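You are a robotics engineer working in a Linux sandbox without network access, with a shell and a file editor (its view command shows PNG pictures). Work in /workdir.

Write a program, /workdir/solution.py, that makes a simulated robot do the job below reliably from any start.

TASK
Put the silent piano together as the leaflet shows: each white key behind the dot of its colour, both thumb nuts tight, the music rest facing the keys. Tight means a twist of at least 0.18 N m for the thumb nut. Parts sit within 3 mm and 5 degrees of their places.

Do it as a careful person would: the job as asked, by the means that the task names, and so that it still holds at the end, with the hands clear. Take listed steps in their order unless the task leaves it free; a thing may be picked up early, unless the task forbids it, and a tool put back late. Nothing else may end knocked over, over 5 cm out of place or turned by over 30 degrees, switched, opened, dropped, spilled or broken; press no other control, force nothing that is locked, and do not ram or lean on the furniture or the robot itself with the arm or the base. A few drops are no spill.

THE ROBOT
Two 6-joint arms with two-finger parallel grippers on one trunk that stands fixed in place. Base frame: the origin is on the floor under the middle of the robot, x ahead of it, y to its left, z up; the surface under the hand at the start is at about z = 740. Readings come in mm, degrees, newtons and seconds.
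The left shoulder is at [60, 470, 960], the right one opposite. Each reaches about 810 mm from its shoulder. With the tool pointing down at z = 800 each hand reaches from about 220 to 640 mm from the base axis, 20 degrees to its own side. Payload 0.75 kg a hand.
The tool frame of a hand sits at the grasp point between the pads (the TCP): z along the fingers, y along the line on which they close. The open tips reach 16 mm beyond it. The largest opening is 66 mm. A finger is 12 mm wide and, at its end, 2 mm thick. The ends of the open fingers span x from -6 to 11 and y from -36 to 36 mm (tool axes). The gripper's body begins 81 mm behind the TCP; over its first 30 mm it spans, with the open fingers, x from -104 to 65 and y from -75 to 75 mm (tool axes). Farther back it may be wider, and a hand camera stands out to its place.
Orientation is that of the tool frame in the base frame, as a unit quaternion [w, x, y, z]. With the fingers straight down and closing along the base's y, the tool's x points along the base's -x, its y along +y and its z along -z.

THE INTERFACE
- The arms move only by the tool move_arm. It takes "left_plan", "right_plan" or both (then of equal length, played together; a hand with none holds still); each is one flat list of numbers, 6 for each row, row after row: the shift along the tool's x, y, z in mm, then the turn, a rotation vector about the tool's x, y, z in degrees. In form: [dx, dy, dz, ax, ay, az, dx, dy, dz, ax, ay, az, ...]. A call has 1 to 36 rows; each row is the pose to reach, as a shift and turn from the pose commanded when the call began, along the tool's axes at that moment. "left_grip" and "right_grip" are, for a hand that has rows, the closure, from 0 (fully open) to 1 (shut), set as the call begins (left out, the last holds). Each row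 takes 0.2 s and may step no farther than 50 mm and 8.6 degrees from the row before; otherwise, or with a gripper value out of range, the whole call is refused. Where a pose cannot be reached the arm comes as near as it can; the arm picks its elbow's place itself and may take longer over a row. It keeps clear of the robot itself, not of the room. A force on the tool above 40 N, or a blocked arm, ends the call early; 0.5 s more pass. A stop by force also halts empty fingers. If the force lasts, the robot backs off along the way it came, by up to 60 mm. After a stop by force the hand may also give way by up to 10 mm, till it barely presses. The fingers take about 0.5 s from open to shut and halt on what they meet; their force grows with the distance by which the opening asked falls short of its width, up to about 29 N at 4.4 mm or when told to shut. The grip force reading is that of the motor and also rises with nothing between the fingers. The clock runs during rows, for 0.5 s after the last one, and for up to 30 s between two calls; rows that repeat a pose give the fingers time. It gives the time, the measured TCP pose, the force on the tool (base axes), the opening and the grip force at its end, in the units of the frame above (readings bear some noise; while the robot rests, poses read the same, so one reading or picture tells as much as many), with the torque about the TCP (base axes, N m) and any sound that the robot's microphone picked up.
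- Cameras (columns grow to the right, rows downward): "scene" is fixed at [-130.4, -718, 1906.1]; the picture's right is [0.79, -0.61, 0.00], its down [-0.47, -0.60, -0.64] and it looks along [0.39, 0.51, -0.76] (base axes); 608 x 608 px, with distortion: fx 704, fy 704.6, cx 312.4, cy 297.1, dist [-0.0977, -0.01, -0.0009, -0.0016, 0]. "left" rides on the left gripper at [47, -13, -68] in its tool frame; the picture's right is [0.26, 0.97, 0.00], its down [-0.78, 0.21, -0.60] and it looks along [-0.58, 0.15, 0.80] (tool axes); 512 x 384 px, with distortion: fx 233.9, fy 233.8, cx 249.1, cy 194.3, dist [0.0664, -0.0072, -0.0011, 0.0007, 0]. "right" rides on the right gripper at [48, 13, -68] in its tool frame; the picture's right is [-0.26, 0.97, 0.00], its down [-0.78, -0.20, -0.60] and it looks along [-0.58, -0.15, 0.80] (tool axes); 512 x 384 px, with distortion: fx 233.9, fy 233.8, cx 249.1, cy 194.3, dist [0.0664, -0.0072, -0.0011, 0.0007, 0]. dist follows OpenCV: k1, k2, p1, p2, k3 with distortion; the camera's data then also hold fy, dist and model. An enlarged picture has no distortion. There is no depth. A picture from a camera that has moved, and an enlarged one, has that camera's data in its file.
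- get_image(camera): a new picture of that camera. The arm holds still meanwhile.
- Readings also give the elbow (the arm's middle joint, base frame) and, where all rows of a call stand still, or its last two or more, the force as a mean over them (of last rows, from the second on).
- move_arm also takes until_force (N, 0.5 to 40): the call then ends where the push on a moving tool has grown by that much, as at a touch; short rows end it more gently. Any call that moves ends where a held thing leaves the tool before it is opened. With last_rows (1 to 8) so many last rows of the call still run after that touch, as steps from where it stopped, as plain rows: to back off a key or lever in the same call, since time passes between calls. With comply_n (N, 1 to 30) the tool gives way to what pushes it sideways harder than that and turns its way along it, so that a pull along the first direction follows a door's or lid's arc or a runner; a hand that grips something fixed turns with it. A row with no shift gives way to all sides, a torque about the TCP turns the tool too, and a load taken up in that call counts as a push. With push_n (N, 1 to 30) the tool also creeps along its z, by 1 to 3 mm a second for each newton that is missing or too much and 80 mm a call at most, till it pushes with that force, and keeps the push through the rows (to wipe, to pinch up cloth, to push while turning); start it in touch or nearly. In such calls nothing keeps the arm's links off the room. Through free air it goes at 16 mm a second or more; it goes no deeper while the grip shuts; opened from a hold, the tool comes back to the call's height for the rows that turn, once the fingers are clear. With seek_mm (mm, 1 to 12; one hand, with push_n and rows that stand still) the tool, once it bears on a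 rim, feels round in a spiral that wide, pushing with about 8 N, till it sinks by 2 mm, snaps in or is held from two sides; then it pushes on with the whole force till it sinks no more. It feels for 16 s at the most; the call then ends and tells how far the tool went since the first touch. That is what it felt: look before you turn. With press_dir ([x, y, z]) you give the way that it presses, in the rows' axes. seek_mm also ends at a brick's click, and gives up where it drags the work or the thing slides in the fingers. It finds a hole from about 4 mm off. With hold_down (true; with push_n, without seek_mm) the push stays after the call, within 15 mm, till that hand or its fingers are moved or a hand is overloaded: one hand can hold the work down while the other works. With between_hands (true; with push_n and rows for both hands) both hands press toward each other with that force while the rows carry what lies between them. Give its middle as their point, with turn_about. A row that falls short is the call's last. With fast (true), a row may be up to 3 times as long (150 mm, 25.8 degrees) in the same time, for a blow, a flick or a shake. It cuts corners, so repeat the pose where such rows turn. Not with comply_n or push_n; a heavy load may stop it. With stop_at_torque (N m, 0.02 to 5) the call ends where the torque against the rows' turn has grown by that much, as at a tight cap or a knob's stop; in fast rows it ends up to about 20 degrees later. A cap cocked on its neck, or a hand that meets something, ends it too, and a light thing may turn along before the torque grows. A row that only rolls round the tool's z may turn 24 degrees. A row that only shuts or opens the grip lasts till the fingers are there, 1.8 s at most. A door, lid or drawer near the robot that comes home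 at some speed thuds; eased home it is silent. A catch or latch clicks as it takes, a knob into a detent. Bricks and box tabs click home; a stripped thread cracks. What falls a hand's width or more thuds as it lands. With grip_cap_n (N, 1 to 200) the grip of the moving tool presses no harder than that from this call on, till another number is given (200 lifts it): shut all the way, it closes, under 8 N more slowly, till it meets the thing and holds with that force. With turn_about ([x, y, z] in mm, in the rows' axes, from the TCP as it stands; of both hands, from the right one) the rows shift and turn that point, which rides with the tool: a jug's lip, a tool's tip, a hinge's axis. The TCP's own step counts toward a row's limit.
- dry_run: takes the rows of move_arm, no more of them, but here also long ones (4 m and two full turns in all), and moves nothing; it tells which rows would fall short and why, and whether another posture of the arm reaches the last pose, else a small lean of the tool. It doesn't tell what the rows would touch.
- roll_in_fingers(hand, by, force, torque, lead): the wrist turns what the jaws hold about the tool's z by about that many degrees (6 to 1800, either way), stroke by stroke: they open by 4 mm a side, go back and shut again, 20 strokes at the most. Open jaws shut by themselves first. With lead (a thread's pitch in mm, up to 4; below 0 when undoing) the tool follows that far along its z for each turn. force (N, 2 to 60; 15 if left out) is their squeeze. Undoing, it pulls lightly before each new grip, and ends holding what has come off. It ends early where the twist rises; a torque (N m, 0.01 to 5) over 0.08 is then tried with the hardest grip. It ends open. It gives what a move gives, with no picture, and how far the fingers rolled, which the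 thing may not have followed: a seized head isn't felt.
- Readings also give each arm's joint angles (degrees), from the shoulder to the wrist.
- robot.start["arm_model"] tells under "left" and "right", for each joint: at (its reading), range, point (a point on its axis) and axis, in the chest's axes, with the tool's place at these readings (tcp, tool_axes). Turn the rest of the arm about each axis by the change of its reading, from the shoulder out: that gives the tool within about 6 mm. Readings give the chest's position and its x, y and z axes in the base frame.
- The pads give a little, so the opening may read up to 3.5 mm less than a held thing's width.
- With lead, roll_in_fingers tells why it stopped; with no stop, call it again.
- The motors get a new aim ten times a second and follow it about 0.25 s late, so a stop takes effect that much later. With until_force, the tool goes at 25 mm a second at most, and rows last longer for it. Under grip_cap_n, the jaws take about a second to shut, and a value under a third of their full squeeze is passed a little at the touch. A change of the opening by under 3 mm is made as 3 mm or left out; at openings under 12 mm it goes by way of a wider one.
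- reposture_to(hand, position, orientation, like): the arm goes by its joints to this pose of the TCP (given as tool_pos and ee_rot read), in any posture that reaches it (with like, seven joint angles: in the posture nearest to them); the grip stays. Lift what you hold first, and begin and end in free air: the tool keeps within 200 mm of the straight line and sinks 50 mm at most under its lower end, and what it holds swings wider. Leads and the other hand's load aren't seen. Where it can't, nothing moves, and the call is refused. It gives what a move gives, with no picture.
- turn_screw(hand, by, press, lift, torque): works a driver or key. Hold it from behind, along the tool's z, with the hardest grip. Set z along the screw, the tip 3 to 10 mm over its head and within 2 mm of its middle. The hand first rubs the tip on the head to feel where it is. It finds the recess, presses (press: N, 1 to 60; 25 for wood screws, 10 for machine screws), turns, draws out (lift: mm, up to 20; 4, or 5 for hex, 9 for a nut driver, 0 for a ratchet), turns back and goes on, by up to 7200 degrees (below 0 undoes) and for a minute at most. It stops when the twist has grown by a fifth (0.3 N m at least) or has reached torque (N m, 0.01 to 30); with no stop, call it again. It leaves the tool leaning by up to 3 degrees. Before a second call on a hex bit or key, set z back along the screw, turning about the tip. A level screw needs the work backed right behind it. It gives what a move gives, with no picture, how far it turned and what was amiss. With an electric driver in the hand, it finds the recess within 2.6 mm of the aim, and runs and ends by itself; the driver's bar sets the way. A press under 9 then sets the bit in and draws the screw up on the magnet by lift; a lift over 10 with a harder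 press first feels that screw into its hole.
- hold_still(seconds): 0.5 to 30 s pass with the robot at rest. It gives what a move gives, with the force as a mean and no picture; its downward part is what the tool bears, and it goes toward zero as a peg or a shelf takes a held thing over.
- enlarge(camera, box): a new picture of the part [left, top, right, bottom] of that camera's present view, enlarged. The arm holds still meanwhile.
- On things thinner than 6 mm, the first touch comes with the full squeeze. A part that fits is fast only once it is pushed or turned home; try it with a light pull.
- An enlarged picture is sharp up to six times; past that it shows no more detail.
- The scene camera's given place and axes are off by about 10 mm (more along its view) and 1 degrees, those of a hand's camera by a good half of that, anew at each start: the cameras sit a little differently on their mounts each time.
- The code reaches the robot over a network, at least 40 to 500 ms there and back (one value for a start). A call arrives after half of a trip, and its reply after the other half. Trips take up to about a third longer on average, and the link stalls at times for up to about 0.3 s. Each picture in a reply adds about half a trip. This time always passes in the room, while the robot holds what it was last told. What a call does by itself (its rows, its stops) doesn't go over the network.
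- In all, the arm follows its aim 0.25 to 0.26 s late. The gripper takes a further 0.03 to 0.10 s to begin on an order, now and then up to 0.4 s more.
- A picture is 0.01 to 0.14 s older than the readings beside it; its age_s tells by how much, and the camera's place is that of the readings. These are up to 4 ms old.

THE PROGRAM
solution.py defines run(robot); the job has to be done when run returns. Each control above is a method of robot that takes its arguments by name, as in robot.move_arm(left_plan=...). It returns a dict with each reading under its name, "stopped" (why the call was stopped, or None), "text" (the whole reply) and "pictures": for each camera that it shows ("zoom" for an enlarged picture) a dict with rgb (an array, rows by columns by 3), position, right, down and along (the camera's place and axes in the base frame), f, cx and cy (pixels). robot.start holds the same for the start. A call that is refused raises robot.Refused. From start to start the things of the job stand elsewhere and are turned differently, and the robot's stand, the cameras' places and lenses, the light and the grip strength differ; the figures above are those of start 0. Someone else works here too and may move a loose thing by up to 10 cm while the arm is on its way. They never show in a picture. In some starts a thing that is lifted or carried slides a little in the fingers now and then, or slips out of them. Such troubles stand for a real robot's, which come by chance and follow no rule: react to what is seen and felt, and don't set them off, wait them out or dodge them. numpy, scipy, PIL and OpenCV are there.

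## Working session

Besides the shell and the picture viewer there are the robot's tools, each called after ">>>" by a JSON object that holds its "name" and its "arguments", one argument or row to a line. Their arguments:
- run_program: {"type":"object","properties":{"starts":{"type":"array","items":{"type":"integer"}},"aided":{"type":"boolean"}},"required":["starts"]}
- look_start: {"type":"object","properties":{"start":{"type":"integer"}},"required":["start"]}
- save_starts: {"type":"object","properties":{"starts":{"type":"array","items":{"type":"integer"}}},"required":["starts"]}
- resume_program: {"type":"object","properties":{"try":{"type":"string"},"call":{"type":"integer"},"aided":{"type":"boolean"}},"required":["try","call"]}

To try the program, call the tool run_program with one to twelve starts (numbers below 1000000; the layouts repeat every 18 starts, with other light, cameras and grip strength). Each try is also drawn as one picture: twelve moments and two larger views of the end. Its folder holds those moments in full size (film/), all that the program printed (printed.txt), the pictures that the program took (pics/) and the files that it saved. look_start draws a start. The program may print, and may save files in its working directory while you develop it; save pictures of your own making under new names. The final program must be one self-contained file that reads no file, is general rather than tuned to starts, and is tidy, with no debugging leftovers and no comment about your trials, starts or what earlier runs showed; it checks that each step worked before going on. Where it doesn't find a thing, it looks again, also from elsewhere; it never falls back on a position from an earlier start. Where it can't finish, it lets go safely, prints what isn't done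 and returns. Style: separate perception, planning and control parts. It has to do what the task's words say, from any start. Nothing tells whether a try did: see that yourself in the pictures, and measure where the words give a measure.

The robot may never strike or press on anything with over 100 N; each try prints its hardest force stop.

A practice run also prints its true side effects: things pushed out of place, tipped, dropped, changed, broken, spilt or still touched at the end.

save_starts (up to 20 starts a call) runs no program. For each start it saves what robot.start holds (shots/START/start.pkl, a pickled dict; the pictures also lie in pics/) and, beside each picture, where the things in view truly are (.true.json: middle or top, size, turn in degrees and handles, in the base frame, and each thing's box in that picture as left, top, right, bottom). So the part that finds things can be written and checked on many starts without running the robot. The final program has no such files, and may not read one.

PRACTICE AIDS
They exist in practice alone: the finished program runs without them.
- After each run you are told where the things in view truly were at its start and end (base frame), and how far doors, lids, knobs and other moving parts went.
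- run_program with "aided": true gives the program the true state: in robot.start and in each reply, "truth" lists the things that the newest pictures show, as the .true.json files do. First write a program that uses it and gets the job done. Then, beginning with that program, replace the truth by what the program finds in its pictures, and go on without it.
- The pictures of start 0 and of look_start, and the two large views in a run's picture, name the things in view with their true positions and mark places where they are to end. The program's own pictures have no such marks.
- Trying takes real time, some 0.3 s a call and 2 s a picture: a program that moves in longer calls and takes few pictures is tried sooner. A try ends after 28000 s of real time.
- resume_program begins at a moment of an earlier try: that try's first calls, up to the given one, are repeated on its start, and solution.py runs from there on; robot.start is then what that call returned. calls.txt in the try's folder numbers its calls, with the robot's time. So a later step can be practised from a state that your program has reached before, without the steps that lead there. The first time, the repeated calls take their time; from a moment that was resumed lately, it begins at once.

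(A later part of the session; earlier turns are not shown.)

```bash
cd /workdir; ls; ls src dev tmp; wc -l src/*.py dev/*.py; cat build.sh
```

```text
__pycache__
build.sh
cache
dev
pics
runs
shots
solution.py
src
start0
tmp
dev:
base.py
base2.py
c_fit0.py
coarse0.py
dims.py
e1.py
e2.py
e3.py
e4.py
e5.py
e6.py
e7.py
e8.py
geo.py
kin0.py
lib.py
mkcache.py
model0.py
mont.py
plot.py
show.py
trace.py
vis0.py

src:
a_geometry.py
b_parts.py
c_fit.py
d_scene.py
e_plan.py
f_moves.py
g_arm.py
h_job.py
i_job.py

tmp:
P.pkl
P2.pkl
P3.pkl
Trest.pkl
a.png
a1.py
a2.py
a3.py
b.png
ba.pkl
blind_left.png
blind_right.png
c_fit_old.py
cal_0.pkl
cal_0b.pkl
cal_7.pkl
ed.py
m1.py
mounts.pkl
o1.txt
o2.txt
o3.txt
o6.txt
obs.pkl
oldcache
prof
recal.py
reg.py
sc0.png
sc1.png
sc2.png
src_v1
src_v2
t1.py
t10.py
t11.py
t12.py
t13.py
t14.py
t15.py
t16.py
t17.py
t18.py
t19.py
t2.py
t20.py
t21.py
t3.py
t4.py
t5.py
t6.py
t7.py
t8.py
t9.py
u1.py
u10.py
u2.py
u3.py
u4.py
u5.py
u6.py
u7.py
u8.py
u9.py
v.png
v1.py
v2.py
v3.py
v4.py
v5.py
v6.py
v7.py
v8.py
w1.py
w2.py
w3.py
w4.py
w5.py
   200 src/a_geometry.py
   265 src/b_parts.py
   331 src/c_fit.py
   354 src/d_scene.py
   141 src/e_plan.py
   164 src/f_moves.py
   154 src/g_arm.py
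   118 src/h_job.py
   346 src/i_job.py
    59 dev/base.py
    29 dev/base2.py
   161 dev/c_fit0.py
    36 dev/coarse0.py
    25 dev/dims.py
    13 dev/e1.py
    42 dev/e2.py
    18 dev/e3.py
    24 dev/e4.py
    32 dev/e5.py
    21 dev/e6.py
     9 dev/e7.py
    55 dev/e8.py
    56 dev/geo.py
    19 dev/kin0.py
    48 dev/lib.py
     4 dev/mkcache.py
    78 dev/model0.py
    15 dev/mont.py
    13 dev/plot.py
     8 dev/show.py
    87 dev/trace.py
    26 dev/vis0.py
  2951 total
#!/bin/sh
# ./build.sh [experiment]  -> solution.py
cd /workdir; cat src/*.py > solution.py
if [ -n "$1" ]; then cat dev/trace.py dev/$1.py >> solution.py; fi
python3 -m py_compile solution.py
```

```bash
cd /workdir; cat src/a_geometry.py src/b_parts.py
```

```text
from collections import Counter, namedtuple
from contextlib import suppress
from functools import lru_cache
from itertools import product

import cv2
import numpy as np
from scipy.spatial.transform import Rotation

HANDS = ("left", "right")
UP = np.array([0.0, 0.0, 1.0])


class Trouble(Exception):
    """A step didn't go as planned; the job looks again and retries."""


class Stopped(Trouble):
    """A move ended early: at a touch, at a torque, or because the load left the hand."""


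# ======================================================================
# Geometry.  Lengths are in mm; poses are 4 x 4 matrices.
# ======================================================================

def pose(position=(0, 0, 0), rotation=None):
    """One pose, or a stack of them for a stack of positions."""
    T = np.tile(np.eye(4), np.shape(position)[:-1] + (1, 1))
    T[..., :3, 3] = position
    if rotation is not None:
        T[..., :3, :3] = rotation
    return T


def turn(axis, degrees):
    """The pose that turns about the x, y or z axis."""
    c, s = np.cos(np.radians(degrees)), np.sin(np.radians(degrees))
    i, j = {"x": (1, 2), "y": (2, 0), "z": (0, 1)}[axis]
    T = np.eye(4)
    T[i, i], T[i, j], T[j, i], T[j, j] = c, -s, s, c
    return T


def shift(x=0.0, y=0.0, z=0.0):
    return pose((x, y, z))


def raised(T, height):
    return shift(z=height) @ T


def inverse(T):
    return pose(-T[:3, :3].T @ T[:3, 3], T[:3, :3].T)


def apply(T, points):
    return np.asarray(points, float) @ T[:3, :3].T + T[:3, 3]


def from_vector(v):
    """The pose of a shift (mm) and a rotation vector (degrees)."""
    return pose(v[..., :3], Rotation.from_rotvec(np.radians(v[..., 3:])).as_matrix())


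def to_vector(T):
    return np.r_[T[:3, 3], np.degrees(Rotation.from_matrix(T[:3, :3]).as_rotvec())]


def between(A, B, fraction):
    """The pose that far along the straight way from A to B."""
    return A @ from_vector(to_vector(inverse(A) @ B) * fraction)


def gap(A, B):
    """Distance (mm) and angle (degrees) between two poses."""
    v = to_vector(inverse(A) @ B)
    return np.linalg.norm(v[:3]), np.linalg.norm(v[3:])


def yaw_of(T):
    return np.degrees(np.arctan2(T[1, 0], T[0, 0]))


def lean_of(T):
    return np.degrees(np.arccos(np.clip(T[2, 2], -1, 1)))


def wrap(degrees):
    return (degrees + 180.0) % 360.0 - 180.0


def unit(v):
    return v / np.maximum(np.linalg.norm(v, axis=-1, keepdims=True), 1e-9)


def orthonormal(R):
    u, _, vt = np.linalg.svd(R)
    return u @ vt


def adjoint(T):
    """Takes a small shift and turn given in T's axes to the axes that T is given in."""
    A = np.zeros((6, 6))
    A[:3, :3] = A[3:, 3:] = T[:3, :3]
    A[:3, 3:] = np.cross(T[:3, 3], T[:3, :3], axisb=0, axisc=0) * np.radians(1)
    return A


def spread_of(*deviations):
    """The covariance of a pose with these deviations in x, y, z (mm) and about them (degrees)."""
    return np.diag(np.square(np.ravel(deviations)).astype(float))


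def grid(*axes):
    return np.stack(np.meshgrid(*axes, indexing="ij"), axis=-1).reshape(-1, len(axes))


def pointing(position, yaw=0.0, tilt=0.0, roll=0.0):
    """A tool pose with the fingers down, the camera toward `yaw` and the tips tilted that way."""
    return pose(position) @ turn("z", yaw) @ turn("x", roll) @ turn("y", -tilt) @ turn("x", 180)


class Chain:
    """Kinematics of one arm with its elbow up.

    `errors` holds what the readings don't tell: six joint offsets, the camera's
    misplacement on its mount and the shoulder's misplacement on the trunk.
    """

    LOW = np.array([-120.0, -100.0, 14.0, -150.0, 14.0, -172.0])
    HIGH = np.array([120.0, 68.0, 160.0, 150.0, 122.0, 172.0])
    AXES = (2, 1, 1, 2, 1, 2)
    CRANK, UPPER, FORE, HAND = 59.55, 300.0, 300.0, 199.7

    def __init__(self, shoulder, mount=None):
        self.shoulder = np.asarray(shoulder, float)
        self.mount = mount
        self.errors = np.zeros(18)

    def base(self):
        return pose(self.shoulder) @ from_vector(self.errors[12:])

    def frames(self, q):
        """The frames of the six joints and of the tool."""
        links = (shift(), shift(), shift(self.CRANK, 0, self.UPPER), shift(0, 0, self.FORE), shift(), shift())
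        frames, T = [], self.base()
        for link, axis, angle in zip(links, self.AXES, q + self.errors[:6]):
            T = T @ link @ turn("xyz"[axis], angle)
            frames.append(T)
        return frames + [T @ shift(0, 0, self.HAND)]

    def tool(self, q):
        return self.frames(q)[-1]

    def camera_in_tool(self):
        return self.mount @ from_vector(self.errors[6:12])

    def camera(self, q):
        return self.tool(q) @ self.camera_in_tool()

    def jacobian(self, q, at):
        """How a frame `at` that rides on the hand moves, in its own axes, with each joint."""
        return np.stack([adjoint(inverse(at) @ frame)[:, 3 + axis]
                         for frame, axis in zip(self.frames(q), self.AXES)], axis=1)

    def sensitivity(self, q):
        """How the camera moves, in its own axes, with each of the errors."""
        camera = self.camera(q)
        return np.hstack([self.jacobian(q, camera), np.eye(6), adjoint(inverse(camera) @ self.base())])

    def joints(self, T):
        """Joint angles for one tool pose or a stack of them; NaN where the arm is too short."""
        T = inverse(self.base()) @ T
        x, y, z = np.moveaxis(T[..., :3, 3] - self.HAND * T[..., :3, 2], -1, 0)
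        upper, crank = np.hypot(self.CRANK, self.UPPER), np.arctan2(self.CRANK, self.UPPER)
        span = np.sqrt(x * x + y * y + z * z)
        with np.errstate(invalid="ignore"):
            bend = np.arccos((span ** 2 - upper ** 2 - self.FORE ** 2) / (2 * upper * self.FORE))
            lift = np.arctan2(np.hypot(x, y), z) \
                - np.arccos((span ** 2 + upper ** 2 - self.FORE ** 2) / (2 * upper * span))
        waist, pitch = np.arctan2(y, x), lift + bend
        c, s, cp, sp = np.cos(waist), np.sin(waist), np.cos(pitch), np.sin(pitch)
        forearm = np.stack([np.stack([c * cp, s * cp, -sp], -1), np.stack([-s, c, 0 * c], -1),
                            np.stack([c * sp, s * sp, cp], -1)], -2)
        R = forearm @ T[..., :3, :3]
        angles = [waist, lift - crank, bend + crank, np.arctan2(R[..., 1, 2], R[..., 0, 2]),
                  np.arccos(np.clip(R[..., 2, 2], -1, 1)), np.arctan2(R[..., 2, 1], -R[..., 2, 0])]
        return np.degrees(np.stack(angles, -1)) - self.errors[:6]

    def slack(self, q):
        """Degrees to the nearest joint limit; negative beyond it."""
        return np.nan_to_num(np.minimum(q - self.LOW, self.HIGH - q).min(-1), nan=-99.0)

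    def gravity(self, q):
        """The torque (N m) that the arm's weight puts on each joint."""
        frames = self.frames(q)
        masses = ((1, (30, 0, 200), 0.8), (2, (0, 0, 130), 0.55), (4, (0, 0, 30), 0.3), (5, (-10, 0, 100), 0.6))
        return np.array([sum(np.cross(apply(frames[link], middle) - frame[:3, 3], -9.8e-3 * mass * UP) @ frame[:3, axis]
                             for link, middle, mass in masses if link >= joint)
                         for joint, (frame, axis) in enumerate(zip(frames, self.AXES))])


# ======================================================================
# The parts: their shapes, colours and places on the bed
# ======================================================================

TABLE, IVORY, WOOD, EBONY, WALNUT, FELT, BRASS, STEEL, LEAD, HOLE, BORE, UNKNOWN, DOT = range(13)
DOT_NAMES = ("red", "orange", "yellow", "green", "teal", "blue", "purple", "pink")
COLOURS = np.array([
    (100, 122, 141), (214, 215, 213), (186, 163, 115), (56, 56, 54), (108, 85, 67), (152, 73, 75),
    (175, 145, 60), (185, 186, 186), (132, 133, 132), (30, 22, 15), (105, 82, 48), (100, 100, 100),
    (170, 82, 80), (212, 148, 90), (218, 203, 100), (90, 145, 92), (76, 148, 150), (72, 104, 164),
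    (122, 94, 156), (212, 158, 176)], np.float32)

TABLE_Z = 740.0
PIN_X = np.r_[-30.8 - 13.99 * np.arange(4, -1, -1), -23.5 + 94 / 7 * (np.arange(7) + 0.5), 82.25]
WHITE_PINS, BLACK_PINS = (0, 2, 4, 5, 7, 9, 11, 12), (1, 3, 6, 8, 10)
PIN_Y, PIN_PITCH, PIN_TOP, KEY_SEAT, KEY_HEIGHT = 20.0, 74.0, 41.5, 23.5, 15.0
STUD_X, STUD_Y, STUD_TOP, RAIL_SEAT, RAIL_HEIGHT = 109.0, 43.0, 65.0, 43.0, 14.0
PEG_X, PEG_TOP = 55.0, 23.6
NUT_SIZE, NUT_HEIGHT = 25.5, 14.0
DOT_Y = -114.0
STEPS = ("white", "black", "rail", "nut", "rest")


def level(T):
    """The nearest pose that stands flat on the table."""
    return shift(*T[:2, 3], TABLE_Z) @ turn("z", yaw_of(T))


class Solid:
    """A box or an upright cylinder of one material."""

    def __init__(self, frame, half, material, round=False, edges=True, bevel=0.0):
        self.frame, self.from_part = frame, inverse(frame)
        self.half, self.material = np.asarray(half, float), material
        self.round, self.edges, self.bevel = round, edges, bevel

    def moved(self, T):
        return Solid(T @ self.frame, self.half, self.material, self.round, self.edges, self.bevel)

    def corners(self):
        return apply(self.frame, grid((-1, 1), (-1, 1), (-1, 1)) * self.half)

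    def outline(self):
        """Points on the edges, in units of the half sizes, and the edges' directions there."""
        if not self.edges:
            return np.zeros((0, 3)), np.zeros((0, 3))
        if self.round:
            a = np.linspace(0, 2 * np.pi, max(20, int(self.half[0] * 4)), endpoint=False)
            return np.c_[np.cos(a), np.sin(a), np.ones_like(a)], np.c_[-np.sin(a), np.cos(a), 0 * a]
        points, tangents = [], []
        for axis in range(3):
            steps = np.linspace(-1, 1, int(self.half[axis] / 0.7) + 1)[1:-1]
            points.append(np.roll(grid((-1, 1), (-1, 1), steps), axis + 1, axis=1))
            tangents.append(np.tile(np.eye(3)[axis], (len(points[-1]), 1)))
        return np.concatenate(points), np.concatenate(tangents)


def box(x, y, z, material, edges=True, bevel=0.0):
    low, high = np.array([x, y, z], float).T
    return Solid(pose((low + high) / 2), np.abs(high - low) / 2, material, False, edges, bevel)


def post(x, y, z, diameter, material, edges=True):
    return Solid(shift(x, y, sum(z) / 2), (diameter / 2, diameter / 2, (z[1] - z[0]) / 2), material, True, edges)


def disc(x, y, z, diameter, material):
    return post(x, y, (z - 0.5, z + 0.05), diameter, material)


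class Shape:
    """A rigid body made of solids, with the points of its edges."""

    def __init__(self, solids):
        self.solids = solids
        points, tangents, outward, sizes, bevels = [], [], [], [], []
        for solid in solids:
            at, along = solid.outline()
            points.append(apply(solid.frame, at * solid.half))
            tangents.append(along @ solid.frame[:3, :3].T)
            outward.append((at * (1 - np.abs(along))) @ solid.frame[:3, :3].T)
            sizes.append(np.full(len(at), 2 * solid.half[0] if solid.round else 99.0))
            bevels.append(np.full(len(at), solid.bevel))
        self.points, self.tangents, self.outward, self.sizes, self.bevels = map(
            np.concatenate, (points, tangents, outward, sizes, bevels))
        corners = np.concatenate([solid.corners() for solid in solids])
        self.low, self.high = corners.min(0), corners.max(0)
        self.middle, self.extent = (self.high + self.low) / 2, (self.high - self.low) / 2

    def contains(self, points, margin):
        return np.any([(np.abs(apply(solid.from_part, points)) < solid.half + margin).all(-1) for solid in self.solids], axis=0)


def bed_shape():
    """The key bed: x runs to the player's right, y from the dots to the back."""
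    inner = (-95.5, 95.5)
    solids = [box((-122, 122), (-140, 140), (0, 10.5), WALNUT, bevel=1.5),
              box(inner, (-140, -117), (0, 22), WALNUT, bevel=1.5),
              box(inner, (-102, -84), (10.5, 14.3), FELT)]
    for y in ((15, 25), (88, 126)):
        solids += [box(inner, y, (10.5, KEY_SEAT - 1.5), WALNUT, False), box(inner, y, (KEY_SEAT - 1.5, KEY_SEAT), FELT)]
    for side in (-1, 1):
        cheek = (side * 95.5, side * 122)
        solids += [box(cheek, (-140, 27), (0, 31.4), WALNUT, bevel=1.5),
                   box(cheek, (27, 140), (0, RAIL_SEAT), WALNUT, bevel=1.5),
                   post(side * STUD_X, STUD_Y, (RAIL_SEAT, STUD_TOP), 6, UNKNOWN, False)]
    solids += [disc((i - 3.5) * 23.5, -128.3, 22, 17, DOT + i) for i in range(8)]
    solids += [post(x, y, (KEY_SEAT, PIN_TOP), 4, UNKNOWN, False) for x in PIN_X for y in (PIN_Y, PIN_Y + PIN_PITCH)]
    return Shape(solids)


def head_offset(note):
    return (note - 3.5) * 23.5 - PIN_X[WHITE_PINS[note]]


def stem_width(note):
    return 13.4 if note < 3 else 12.7 if note < 7 else 22.5


def key_tail(width):
    """The wooden half of a key, whose origin is under its front hole."""
    return [box((-width / 2, width / 2), (-8, 111), (0, KEY_HEIGHT), WOOD, bevel=0.4),
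            disc(0, 0, KEY_HEIGHT, 4.6, BORE), disc(0, PIN_PITCH, KEY_HEIGHT, 4.6, BORE),
            disc(0, 91, KEY_HEIGHT, 9.1, LEAD), disc(0, 103, KEY_HEIGHT, 9.1, LEAD)]


def white_key_shape(note):
    width, head = stem_width(note), head_offset(note)
    return Shape(key_tail(width) + [
        box((-width / 2, width / 2), (-87, -8), (0, KEY_HEIGHT), IVORY, bevel=0.4),
        box((head - 11.25, head + 11.25), (-134, -87), (0, KEY_HEIGHT), IVORY, bevel=0.4),
        disc(head, DOT_Y, KEY_HEIGHT, 16.9, DOT + note)])


def black_key_shape():
    return Shape(key_tail(12.4) + [box((-6.2, 6.2), (-85, -8), (0, KEY_HEIGHT), EBONY),
                                   box((-5.1, 5.1), (-80, -8), (KEY_HEIGHT, 26), EBONY)])


def rail_shape():
    solids = [box((-122, 122), (-14, 14), (0, RAIL_HEIGHT), WALNUT, bevel=1.0)]
    for side in (-1, 1):
        solids += [disc(side * STUD_X, 0, RAIL_HEIGHT, 7.7, HOLE),
                   post(side * PEG_X, 0, (RAIL_HEIGHT, PEG_TOP), 6, HOLE, False), disc(side * PEG_X, 0, PEG_TOP, 3.5, BRASS)]
    return Shape(solids)


def nut_shape():
    return Shape([post(0, 0, (0, NUT_HEIGHT), NUT_SIZE, BRASS), disc(0, 0, NUT_HEIGHT, 6.2, HOLE)])


def rest_shape():
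    """The music rest, whose origin is midway between its holes; its ledge faces -y."""
    return Shape([box((-72, 72), (-12, 16), (0, 10), WOOD, bevel=0.8),
                  box((-70, 70), (10.5, 15.5), (10, 85.5), WOOD, bevel=0.8)]
                 + [disc(side * PEG_X, 0, 10, 7, BORE) for side in (-1, 1)])


class Seat:
    """A place on the bed for a part whose `holes` go `depth` mm down over pins; `turns` fit equally well."""

    def __init__(self, kind, position, holes, depth, turns=(0,), note=None):
        self.kind, self.note, self.pose, self.depth = kind, note, pose(position), depth
        self.holes, self.turns = np.array(holes, float), np.stack([turn("z", yaw) for yaw in turns])

    def poses(self, bed):
        return bed @ self.pose @ self.turns

    def nearest(self, bed, T):
        return max(self.poses(bed), key=lambda goal: goal[:3, 0] @ T[:3, 0])

    def offsets(self, bed, T):
        """How far each hole of a part at T lies from its place."""
        return apply(inverse(self.nearest(bed, T)) @ T, self.holes) - self.holes


def seats_on_bed():
    key_holes, key_depth = [(0, 0, 0), (0, PIN_PITCH, 0)], PIN_TOP - KEY_SEAT
    rail_top = RAIL_SEAT + RAIL_HEIGHT
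    return [*(Seat("white", (PIN_X[pin], PIN_Y, KEY_SEAT), key_holes, key_depth, note=note)
              for note, pin in enumerate(WHITE_PINS)),
            *(Seat("black", (PIN_X[pin], PIN_Y, KEY_SEAT), key_holes, key_depth) for pin in BLACK_PINS),
            Seat("rail", (0, STUD_Y, RAIL_SEAT), [(-STUD_X, 0, 0), (STUD_X, 0, 0)], STUD_TOP - RAIL_SEAT, (0, 180)),
            *(Seat("nut", (x, STUD_Y, rail_top), [(0, 0, 0)], STUD_TOP - rail_top, range(0, 360, 15))
              for x in (-STUD_X, STUD_X)),
            Seat("rest", (0, STUD_Y, rail_top), [(-PEG_X, 0, 0), (PEG_X, 0, 0)], PEG_TOP - RAIL_HEIGHT)]


def finger_corners(opening):
    """For each finger, in the tool's axes, the corners of a hull around it."""
    levels = (((-1.5, 8.5), (0, 2), 16), ((-20, 20), (3.5, 18), -25), ((-27, 24), (5, 23), -42), ((-27, 22), (5, 23), -56))
    section = [(x, y, z) for xs, ys, z in levels for x in xs for y in ys]
    return [(np.array(section, float) + (0, opening / 2, 0)) * (1, side, 1) for side in (-1, 1)]


def carriage_corners(opening):
    """The corners of the slides that carry the fingers."""
    return [grid((-45, -5), side * (opening / 2 + np.array([12, 70])), (-58, -44)) for side in (-1, 1)]


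@lru_cache
def hand_points(opening):
    """Points on the hand in the tool's axes: those on the fingers' ends, and all the others."""
    ends, others = [], []
    for corners in finger_corners(opening):
        levels = corners.reshape(-1, 4, 3)
        for fraction in np.r_[0:0.6:0.075, 0.75, 1.0]:
            a, b, c, d = levels[0] + fraction * (levels[1] - levels[0])
            ring = np.concatenate([np.linspace(a, c, 5), np.linspace(b, d, 5)])
            (ends if fraction < 0.6 else others).append(ring)
        others.append(levels[2])
    others += [grid((-25, 0, 22), np.linspace(-78, 78, 12), [-66]),
               grid((45, 65), (-26, 0, 26), [-62]),
               grid((-45, -60, -75, -90, -105), np.linspace(-33, 33, 5), [-88]),
               grid([-120], (-33, 0, 33), [-112])]
    return np.concatenate(ends), np.concatenate(others)


PAD = shift(3.6, 0, 15.5)


class Grasp:
    """A way to hold a part: `hold` is the tool's pose in the part's axes. Only an `exact` one serves to seat it."""

    def __init__(self, tips, yaw, tilt, width, cost, pad=PAD, exact=True):
        self.hold = pointing(tips, yaw, tilt) @ inverse(pad)
        self.hold[2, 3] += tips[2] - apply(self.hold @ PAD, [(-4.7, 0, 0), (4.7, 0, 0)])[:, 2].min()
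        self.tilt, self.width, self.cost, self.exact = tilt, width, cost, exact
        self.opening, self.release = max(width + 13, 24.0), max(width + 7, 16.0)


def key_grasps(width, height, stations):
    return [Grasp((0, y, height), yaw, tilt, width, abs(y - 38) / 80 + abs(tilt - 20) / 50 + 0.4 * (yaw < 0))
            for y in stations for yaw in (90, -90) for tilt in (-25, -12, 0, 12, 22, 30, 38)]


def white_key_grasps(note):
    head = [Grasp((head_offset(note), -100, 8.5), yaw, tilt, 22.5, 2.5) for yaw in (90, -90) for tilt in (-25, 0, 22, 35)]
    return key_grasps(stem_width(note), 8.5, (-68, -52, -36, -20, 22, 38, 54, 92)) + head


@lru_cache
def black_key_grasps():
    return key_grasps(12.4, 9.5, (-72, -56, -40, -24, 22, 38, 54, 92))


def rail_grasps():
    by_peg = [Grasp((x, 0, RAIL_HEIGHT + 1.5), yaw, tilt, 6.0, 4.0, exact=False)
              for x in (-PEG_X, PEG_X) for yaw in (90, -90) for tilt in (-12, 0, 12)]
    return by_peg + [Grasp((x, 0, 3.0), yaw, tilt, 28.0, (x / 50) ** 2 + abs(tilt - 15) / 50)
                     for x in range(-80, 81, 20) for yaw in (0, 180) for tilt in (-25, -12, 0, 12, 22, 30, 38)]


def rest_grasps():
    return [Grasp((x, 13, 66), yaw, tilt, 5.0, abs(x) / 100 + abs(tilt - 15) / 50)
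            for x in (-55, -28, 0, 28, 55) for yaw in (0, 180) for tilt in (-30, -15, 0, 15, 30, 42, 52)]


@lru_cache
def nut_grasps():
    """An upright hand has the nut on its roll axis; a leaning one has it across the middle of the pads."""
    return [Grasp((0, 0, 3.5), yaw, -tilt, NUT_SIZE, tilt / 6, PAD @ shift(z=-2) if tilt else shift(z=15.5))
            for yaw in range(0, 360, 30) for tilt in (0, 8, 14, 20, 26, 32, 37)]
```

```bash
cd /workdir; cat src/c_fit.py
```

```text
# ======================================================================
# Perception: pictures, and finding a shape in one
# ======================================================================

def tone(rgb):
    """Colour as two log ratios and a log brightness, each scaled by how much it tells."""
    logs = np.log(np.maximum(rgb, 0) + np.float32(10))
    r, g, b = logs[..., 0], logs[..., 1], logs[..., 2]
    return np.stack([(r - b) * 0.8, (2 * g - r - b) * 0.7, (r + g + b) * 0.2], axis=-1)


def table_colour(rgb):
    """The colour of the lit table top in a raw picture, or None if little of it shows."""
    pixels = cv2.blur(np.asarray(rgb, np.float32), (5, 5))[::4, ::4].reshape(-1, 3)
    tones = tone(pixels)
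    pixels = pixels[(tones[:, 0] < -0.1) & (np.abs(tones[:, 1]) < 0.15) & (tones[:, 2] > 2.5)]
    if len(pixels) < 600:
        return None
    return np.median(pixels[pixels.sum(1) >= np.percentile(pixels.sum(1), 40)], axis=0)


class Picture:
    """An undistorted picture from a hand's camera; `pose` takes camera axes to the base frame."""

    LOOKS = {TABLE: [COLOURS[TABLE] * k for k in (0.55, 0.8, 1.1)],
             IVORY: [COLOURS[IVORY] * k for k in (0.8, 1.05)],
             WOOD: [COLOURS[WOOD] * k for k in (0.6, 0.8, 1.05)],
             EBONY: [COLOURS[EBONY] * k for k in (0.45, 0.8, 1.3, 2.0)],
             WALNUT: [COLOURS[WALNUT] * k for k in (0.6, 0.85, 1.1)] + [(122, 108, 98)],
             FELT: [COLOURS[FELT] * k for k in (0.75, 1.05)],
             BRASS: [(95, 78, 32), (135, 112, 48), (185, 155, 70), (225, 205, 125), (235, 225, 170)]}

    def __init__(self, data, hand, q, opening, gain):
        self.hand, self.q, self.opening = hand, q, opening
        self.rgb = np.asarray(data["rgb"], np.float32) * np.float32(gain)
        self.smooth = cv2.GaussianBlur(self.rgb, (0, 0), 0.8)
        self.f = float(data["f"])
        self.centre = np.array([data["cx"], data["cy"]], float)
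        self.height, self.width = self.rgb.shape[:2]
        self.pose = self.blind = self._odds = None

    def place(self, chain, margin):
        """Take the camera's pose from the arm's kinematics and blank out the fingers."""
        self.pose = chain.camera(self.q)
        mask = np.zeros((self.height, self.width), np.uint8)
        for corners in finger_corners(self.opening) + carriage_corners(self.opening):
            pixels = self.project(apply(inverse(chain.camera_in_tool()), corners))
            cv2.fillConvexPoly(mask, cv2.convexHull(np.clip(pixels, -9000, 9000).astype(np.int32)), 1)
        self.blind = cv2.dilate(mask, np.ones((2 * margin + 1,) * 2, np.uint8)) > 0
        self._odds = None

    def odds(self):
        """For each material a map of how much a pixel looks like it: +1 to -1, and 0 where hidden."""
        if self._odds is None:
            tones = tone(self.smooth)
            a, b, c = np.moveaxis(tones, 2, 0).copy()
            squares = [np.min([(a - x) ** 2 + (b - y) ** 2 + (c - z) ** 2 for x, y, z in tone(np.float32(looks))], axis=0)
                       for looks in self.LOOKS.values()]
            self._odds = np.clip(1.9 - 10 * np.sqrt(squares), -1, 1) * ~self.blind
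            self._odds[:, [0, -1]] = self._odds[:, :, [0, -1]] = 0
        return self._odds

    def project(self, points):
        """Pixels of points given in the camera's axes."""
        return points[..., :2] / np.maximum(points[..., 2:], 1e-3) * self.f + self.centre

    def pixels_of(self, points):
        return self.project(apply(inverse(self.pose), points))

    def rays(self, pixels):
        """Directions in the base frame, scaled to unit depth."""
        flat = (pixels - self.centre) / self.f
        return np.concatenate([flat, np.ones_like(flat[..., :1])], axis=-1) @ self.pose[:3, :3].T

    def cells(self, pixels):
        """Row and column of the nearest pixel in the picture."""
        return (np.clip(pixels[..., 1] + 0.5, 0, self.height - 1).astype(np.intp),
                np.clip(pixels[..., 0] + 0.5, 0, self.width - 1).astype(np.intp))

    def shows(self, pixels, border=2):
        v, u = self.cells(pixels)
        return (u >= border) & (v >= border) & (u < self.width - border) & (v < self.height - border) & ~self.blind[v, u]

    def sample(self, pixels):
        pixels = pixels.astype(np.float32)
        return cv2.remap(self.smooth, pixels[..., 0], pixels[..., 1], cv2.INTER_LINEAR, borderMode=cv2.BORDER_REPLICATE)


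def cast(bodies, origin, directions):
    """First hit of rays on (shape, pose) bodies: depth, material, upward part of the normal, body."""
    count = len(directions)
    depth, material = np.full(count, np.inf), np.full(count, TABLE)
    upward, owner = np.ones(count), np.full(count, -1)
    for index, (shape, T) in enumerate(bodies):
        o, d = apply(inverse(T), origin), directions @ T[:3, :3]
        near, far = slabs(o - shape.middle, d.T, shape.extent)
        rays = np.nonzero((near.max(0) < far.min(0)) & (far.min(0) > 0) & (near.max(0) < depth))[0]
        d = d[rays].T
        for solid in shape.solids if len(rays) else ():
            so, sd = apply(solid.from_part, o), solid.from_part[:3, :3] @ d
            near, far = slabs(so, sd, solid.half)
            if solid.round:
                a, b = np.maximum((sd[:2] ** 2).sum(0), 1e-18), so[:2] @ sd[:2]
                root = np.sqrt(np.maximum(b * b - a * (so[:2] @ so[:2] - solid.half[0] ** 2), 0))
                near[:2], far[:2] = (-b - root) / a, (-b + root) / a
            enter = near.max(0)
            hit = np.nonzero((enter < far.min(0)) & (enter > 0) & (enter < depth[rays]))[0]
            if len(hit):
                face, which = near[:, hit].argmax(0), rays[hit]
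                depth[which], material[which], owner[which] = enter[hit], solid.material, index
                upward[which] = (T[2, :3] @ solid.frame[:3, :3])[face] * -np.sign(sd[face, hit])
    return depth, material, upward, owner


def slabs(origin, directions, half):
    """Where rays enter and leave the three slabs of a box."""
    inverted = 1 / np.where(np.abs(directions) < 1e-9, 1e-9, directions)
    a, b = (-half - origin)[:, None] * inverted, (half - origin)[:, None] * inverted
    return np.minimum(a, b), np.maximum(a, b)


class Template:
    """Spots on top of a shape and on the table around it, each with the material it should show."""

    COUNT = 240

    def __init__(self, shape):
        step = np.clip(shape.extent[:2].min() / 50, 1.0, 2.5)
        xs, ys = (np.arange(shape.low[i] - 12, shape.high[i] + 12, step) for i in (0, 1))
        plan, sky = grid(xs, ys), 1e4
        depth, material, _, _ = cast([(shape, np.eye(4))], sky * UP, np.c_[plan / sky, -np.ones(len(plan))])
        height = np.where(material == TABLE, 0.6 * min(shape.high[2], 15.0), sky - depth)
        labels, rng = material.reshape(len(xs), len(ys)), np.random.default_rng(0)
        pools = {}
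        for kind in range(BRASS + 1):
            inside = cv2.distanceTransform((labels == kind).astype(np.uint8), cv2.DIST_L2, 3).ravel() * step
            pool = np.nonzero((inside > 6) & (inside < 10) if kind == TABLE else inside > 3)[0]
            if len(pool):
                pools[kind] = pool
        self.materials = np.resize(list(pools), self.COUNT).astype(np.int32)
        wall = (height > 80) & (material == WOOD)
        if wall.any():
            pools[WOOD] = np.r_[pools[WOOD], np.repeat(np.nonzero(wall)[0], 8)]
        chosen = np.array([rng.choice(pools[kind]) for kind in self.materials])
        levels = height[chosen] * np.where(wall[chosen], rng.uniform(0.1, 0.95, self.COUNT), 1.0)
        self.points = np.c_[plan[chosen], levels].astype(np.float32)
        self.around_origin = [kind for kind, pool in pools.items() if np.linalg.norm(plan[pool], axis=1).min() < 22]
        self.step = np.clip(shape.extent[:2].min() / 4, 3.0, 8.0)
        self.yaws = np.arange(0.0, 360.0, 3.0 if shape.extent.max() > 30 else 360.0)

    def score(self, picture, poses, count=COUNT):
        """How well the first `count` spots agree with the picture, for each pose."""
        lens = np.c_[[picture.f, 0, 0], [0, picture.f, 0], np.r_[picture.centre + 0.5, 1]] @ inverse(picture.pose)[:3]
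        spots = np.c_[self.points[:count], np.ones(count, np.float32)].T
        u, v, depth = np.tensordot(lens, poses, (1, -2)).astype(np.float32) @ spots
        scale = 1 / np.maximum(depth, 1)
        rows = np.clip(v * scale, 0, picture.height - 1).astype(np.int32) + picture.height * self.materials[:count]
        return picture.odds().take(rows * picture.width + np.clip(u * scale, 0, picture.width - 1).astype(np.int32)).mean(-1)

    def support(self, picture, T):
        """For each of the shape's own materials, the share of its spots in view and how well they agree."""
        pixels = picture.pixels_of(apply(T, self.points))
        shown, odds = picture.shows(pixels), picture.odds()[(self.materials, *picture.cells(pixels))]
        groups = [self.materials == kind for kind in set(self.materials) - {TABLE}]
        return (np.array([shown[group].mean() for group in groups]),
                min((odds[shown & group].mean() for group in groups if (shown & group).sum() > 9), default=0.0))

    def polish(self, picture, T, spread, rounds=7):
        """Climb to the best pose within `spread` by sampling ever closer around the best samples."""
        rng, mean, scatter = np.random.default_rng(0), np.zeros(6), 1.5 * spread
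        stiffness = np.linalg.inv(spread + 1e-6 * np.eye(6))
        for _ in range(rounds):
            moves = rng.multivariate_normal(mean, scatter, 300, check_valid="ignore")
            scores = self.score(picture, T @ from_vector(moves)) - 0.002 * ((moves @ stiffness) * moves).sum(1)
            best = moves[np.argsort(-scores)[:30]]
            mean, scatter = best.mean(0), np.cov(best.T) + 0.1 * scatter
        return T @ from_vector(mean)

    def candidates(self, picture, level, wanted, limit):
        """The best distinct poses, lying at height `level`, at places for which `wanted` holds."""
        xs, ys = np.arange(170, 860, self.step), np.arange(-760, 760, self.step)
        places = grid(xs, ys, [level])
        odds = picture.odds()[(slice(None), *picture.cells(picture.pixels_of(places + 14 * UP)))]
        likely, near = np.ones(len(places), bool), np.ones((int(40 / self.step) | 1,) * 2, np.uint8)
        for kind in self.around_origin:
            likely &= cv2.dilate((odds[kind] > 0.3).reshape(len(xs), len(ys)).astype(np.uint8), near).ravel() > 0
        places, turns = places[likely][wanted(places[likely])], np.stack([turn("z", yaw) for yaw in self.yaws])
        kept = [np.zeros((0, 4, 4))]
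        for start in range(0, len(places), 100):
            poses = (turns + pose(places[start:start + 100])[:, None] - np.eye(4)).reshape(-1, 4, 4)
            kept.append(poses[self.score(picture, poses, 15) > 0.1])
        poses = np.concatenate(kept)
        poses = poses[np.argsort(-self.score(picture, poses, 48))[:1500]]
        scores, found = self.score(picture, poses), []
        while len(found) < limit and len(poses) and scores.max() > 0.18:
            best = poses[scores.argmax()]
            found.append(best)
            apart = np.linalg.norm(poses[:, :3, 3] - best[:3, 3], axis=1) > 20
            scores[~apart & (poses[:, :3, 0] @ best[:3, 0] > 0)] = -1
        return found


class Edges:
    """The points of one body's edges that a picture should show, with the colours on both sides."""

    def __init__(self, picture, shape, T, others):
        to_camera = inverse(picture.pose) @ T
        points = apply(to_camera, shape.points)
        pixels = picture.project(points)
        along = picture.project(points + 0.05 * shape.tangents @ to_camera[:3, :3].T) - pixels
        normals = unit(along[:, ::-1] * [1, -1])
        scale = picture.f / np.maximum(points[:, 2], 1.0)
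        keep = (np.arange(len(points)) % 2 == 0) | (scale > 1.8)
        keep &= (points[:, 2] > 20) & picture.shows(pixels + 3 * normals) & picture.shows(pixels - 3 * normals)
        ids = np.nonzero(keep & (np.linalg.norm(along, axis=1) > 0.02 * scale) & (shape.sizes * scale > 5))[0]
        probes = pixels[ids, None] + np.array([-2.5, -0.4, 0.4, 2.5])[:, None] * normals[ids, None]
        hits = cast([(shape, T)] + others, picture.pose[:3, 3], picture.rays(probes).reshape(-1, 3))
        depth, material, upward, owner = (values.reshape(-1, 4) for values in hits)
        ahead, slack = points[ids, 2, None] - depth[:, 1:3], 0.5 + 3.0 / scale[ids, None]
        seen = (ahead < slack).all(1) & ((np.abs(ahead) < slack) & (owner[:, 1:3] == 0)).any(1)
        colours = COLOURS[material] * (0.5 + 0.5 * np.clip(upward, 0, 1))[..., None]
        for shiny in (EBONY, BRASS):
            tops = (material == shiny) & (upward > 0.8) & (owner == 0)
            if tops[:, ::3].sum() > 8:
                colours[tops] = np.median(picture.smooth[picture.cells(probes[:, ::3][tops[:, ::3]])], axis=0)
        steps = np.linalg.norm(np.diff(tone(colours), axis=1), axis=2)
        plain = np.maximum(steps[:, 0], steps[:, 2]) < 0.45 * steps[:, 1]
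        across = unit(np.cross(shape.tangents[ids], shape.points[ids] - inverse(to_camera)[:3, 3]))
        jut = (shape.outward[ids] * across).sum(1)
        good = seen & plain & (steps[:, 1] > 0.2) & (material != UNKNOWN).all(1) & (material[:, 1:3] != EBONY).any(1)
        crease, sharp = material[:, 1] == material[:, 2], shape.bevels[ids] < 0.7
        good &= np.where(crease, sharp & (scale[ids] < 1.5), sharp | (np.abs(jut) >= 1))
        inset = across * (np.sign(jut) * np.maximum(np.abs(jut) - 1, 0) * shape.bevels[ids])[:, None]
        self.picture, self.ids = picture, ids[good]
        self.points, self.normals = shape.points[self.ids] - inset[good], normals[self.ids]
        self.colours, self.across = colours[good][:, 1:3], across[good]
        self.found = self.targets = None

    def weights(self):
        """How much each channel of tone counts: hue tells little in the dark, and brightness little in shadows."""
        hue = np.clip((self.colours.mean(2).min(1) - 15) / 50, 0.1, 1.0)
        hue_step = hue * np.linalg.norm(np.diff(tone(self.colours), axis=1)[:, 0, :2], axis=1)
        return np.c_[hue, hue, np.maximum(1 / (1 + (hue_step / 0.4) ** 2), 0.4)]

    def search(self, T, reach):
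        """Find each point's edge within `reach` pixels of where the pose puts it."""
        picture, side = self.picture, 4
        pixels = picture.pixels_of(apply(T, self.points))
        steps = np.arange(-round(2 * reach) - side, round(2 * reach) + side + 1) * 0.5
        probes = pixels[:, None] + steps[:, None] * self.normals[:, None]
        profile = picture.sample(probes)
        weights = self.weights()[:, None]
        tones, wanted = tone(profile) * weights, tone(self.colours) * weights
        before, after, step = tones[:, :-2 * side], tones[:, 2 * side:], wanted[:, 1] - wanted[:, 0]
        amount = ((after - before) * step[:, None]).sum(2) / (step ** 2).sum(1)[:, None]
        likeness = (unit(after - before) * unit(step)[:, None]).sum(2)
        oddness = np.minimum(np.linalg.norm(before - wanted[:, :1], axis=2), 1.0) \
            + np.minimum(np.linalg.norm(after - wanted[:, 1:], axis=2), 1.0)
        slope = ((profile[:, side + 1:-side + 1] - profile[:, side - 1:-side - 1])
                 * unit(profile[:, 2 * side:] - profile[:, :-2 * side])).sum(2)
        peak = np.zeros_like(slope, bool)
        peak[:, 1:-1] = (slope[:, 1:-1] >= slope[:, :-2]) & (slope[:, 1:-1] > slope[:, 2:]) & (slope[:, 1:-1] > 1.5)
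        shown = picture.shows(probes, 1)
        usable = peak & (amount > 0.3) & (likeness > 0.6) & shown[:, :-2 * side] & shown[:, 2 * side:]
        score = np.minimum(amount, 1.0) - 0.7 * oddness - 0.4 * np.abs(steps[side:-side]) / reach
        best = np.clip(np.where(usable, score, -9).argmax(1), 1, slope.shape[1] - 2)
        rows = np.arange(len(best))
        a, b, c = slope[rows, best - 1], slope[rows, best], slope[rows, best + 1]
        offset = steps[best + side] + 0.25 * (a - c) / np.minimum(a - 2 * b + c, -1e-6)
        self.found = usable[rows, best]
        self.targets = (pixels + offset[:, None] * self.normals)[self.found]

    def misses(self, T):
        """How far (pixels) each found edge lies from where the pose puts it, and how that changes with it."""
        to_camera = inverse(self.picture.pose) @ T
        points, normals = self.points[self.found], self.normals[self.found]
        seen = apply(to_camera, points)
        misses = ((self.picture.project(seen) - self.targets) * normals).sum(1)
        slopes = np.c_[normals, -(normals * seen[:, :2]).sum(1) / seen[:, 2]] * self.picture.f / seen[:, 2:]
        slopes = slopes @ to_camera[:3, :3]
        return misses, np.c_[slopes, np.cross(points, slopes) * np.radians(1)]


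class Fit:
    """A shape moved from a guess onto its edges in a picture, as far as `spread` lets it."""

    def __init__(self, picture, shape, guess, spread, others, start=None, reaches=(5.0, 3.0, 1.5)):
        self.pose, self.spread = guess if start is None else start, spread
        self.share, self.count, self.pinned = 0.0, 0, False
        stiffness = np.linalg.inv(spread)
        for reach in reaches:
            self.edges = Edges(picture, shape, self.pose, others)
            if len(self.edges.ids) < 10:
                return
            self.edges.search(self.pose, reach * max(1.0, picture.f / 400))
            for width in np.geomspace(reach / 2, max(reach / 5, 0.5), 5) * max(1.0, picture.f / 400):
                misses, slopes = self.edges.misses(self.pose)
                weights = 0.5 / (1 + (misses / width) ** 2) ** 1.5
                self.information, self.gradient = slopes.T @ (slopes * weights[:, None]), slopes.T @ (weights * misses)
                self.spread = np.linalg.inv(self.information + stiffness)
                step = -self.spread @ (self.gradient + stiffness @ to_vector(inverse(guess) @ self.pose))
                self.pose = self.pose @ from_vector(step)
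                self.gradient = self.gradient + self.information @ step
        on_edge = np.zeros(len(self.edges.ids), bool)
        on_edge[self.edges.found] = np.abs(misses) < max(1.0, picture.f / 400)
        groups = [on_edge[np.abs(self.edges.across[:, axis]) > 0.5] for axis in (0, 1)]
        self.count, self.pinned = int(on_edge.sum()), min(group.sum() for group in groups) >= 5
        self.share = min([on_edge.mean()] + [group.mean() + 0.15 for group in groups if len(group) >= 8])

    def merit(self):
        return self.count * self.share

    def doubt(self):
        """The standard deviation (mm) of the place, sideways."""
        return np.sqrt(np.linalg.eigvalsh(self.spread[:2, :2])[-1])


def dot_colour(picture, T):
    """Which dot a white key at about this pose carries; None if its head doesn't show."""
    pixels = picture.pixels_of(apply(T, grid(np.arange(-10.0, 11), DOT_Y + np.arange(-8.0, 9), [KEY_HEIGHT])))
    if not picture.shows(pixels).all():
        return None
    tones = tone(picture.smooth[picture.cells(pixels)])
    hues = tones[:, :2] - np.median(tones[tones[:, 2] >= np.percentile(tones[:, 2], 85), :2], axis=0)
    hues = hues[(np.linalg.norm(hues, axis=1) > 0.09) & (np.linalg.norm(tones - tone(COLOURS[TABLE]), axis=1) > 0.1)]
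    if len(hues) < 60:
        return None
    votes = np.bincount((unit(hues) @ unit(tone(COLOURS[DOT:])[:, :2]).T).argmax(1), minlength=8)
    return int(votes.argmax()) if votes.max() > 0.5 * len(hues) else None
```

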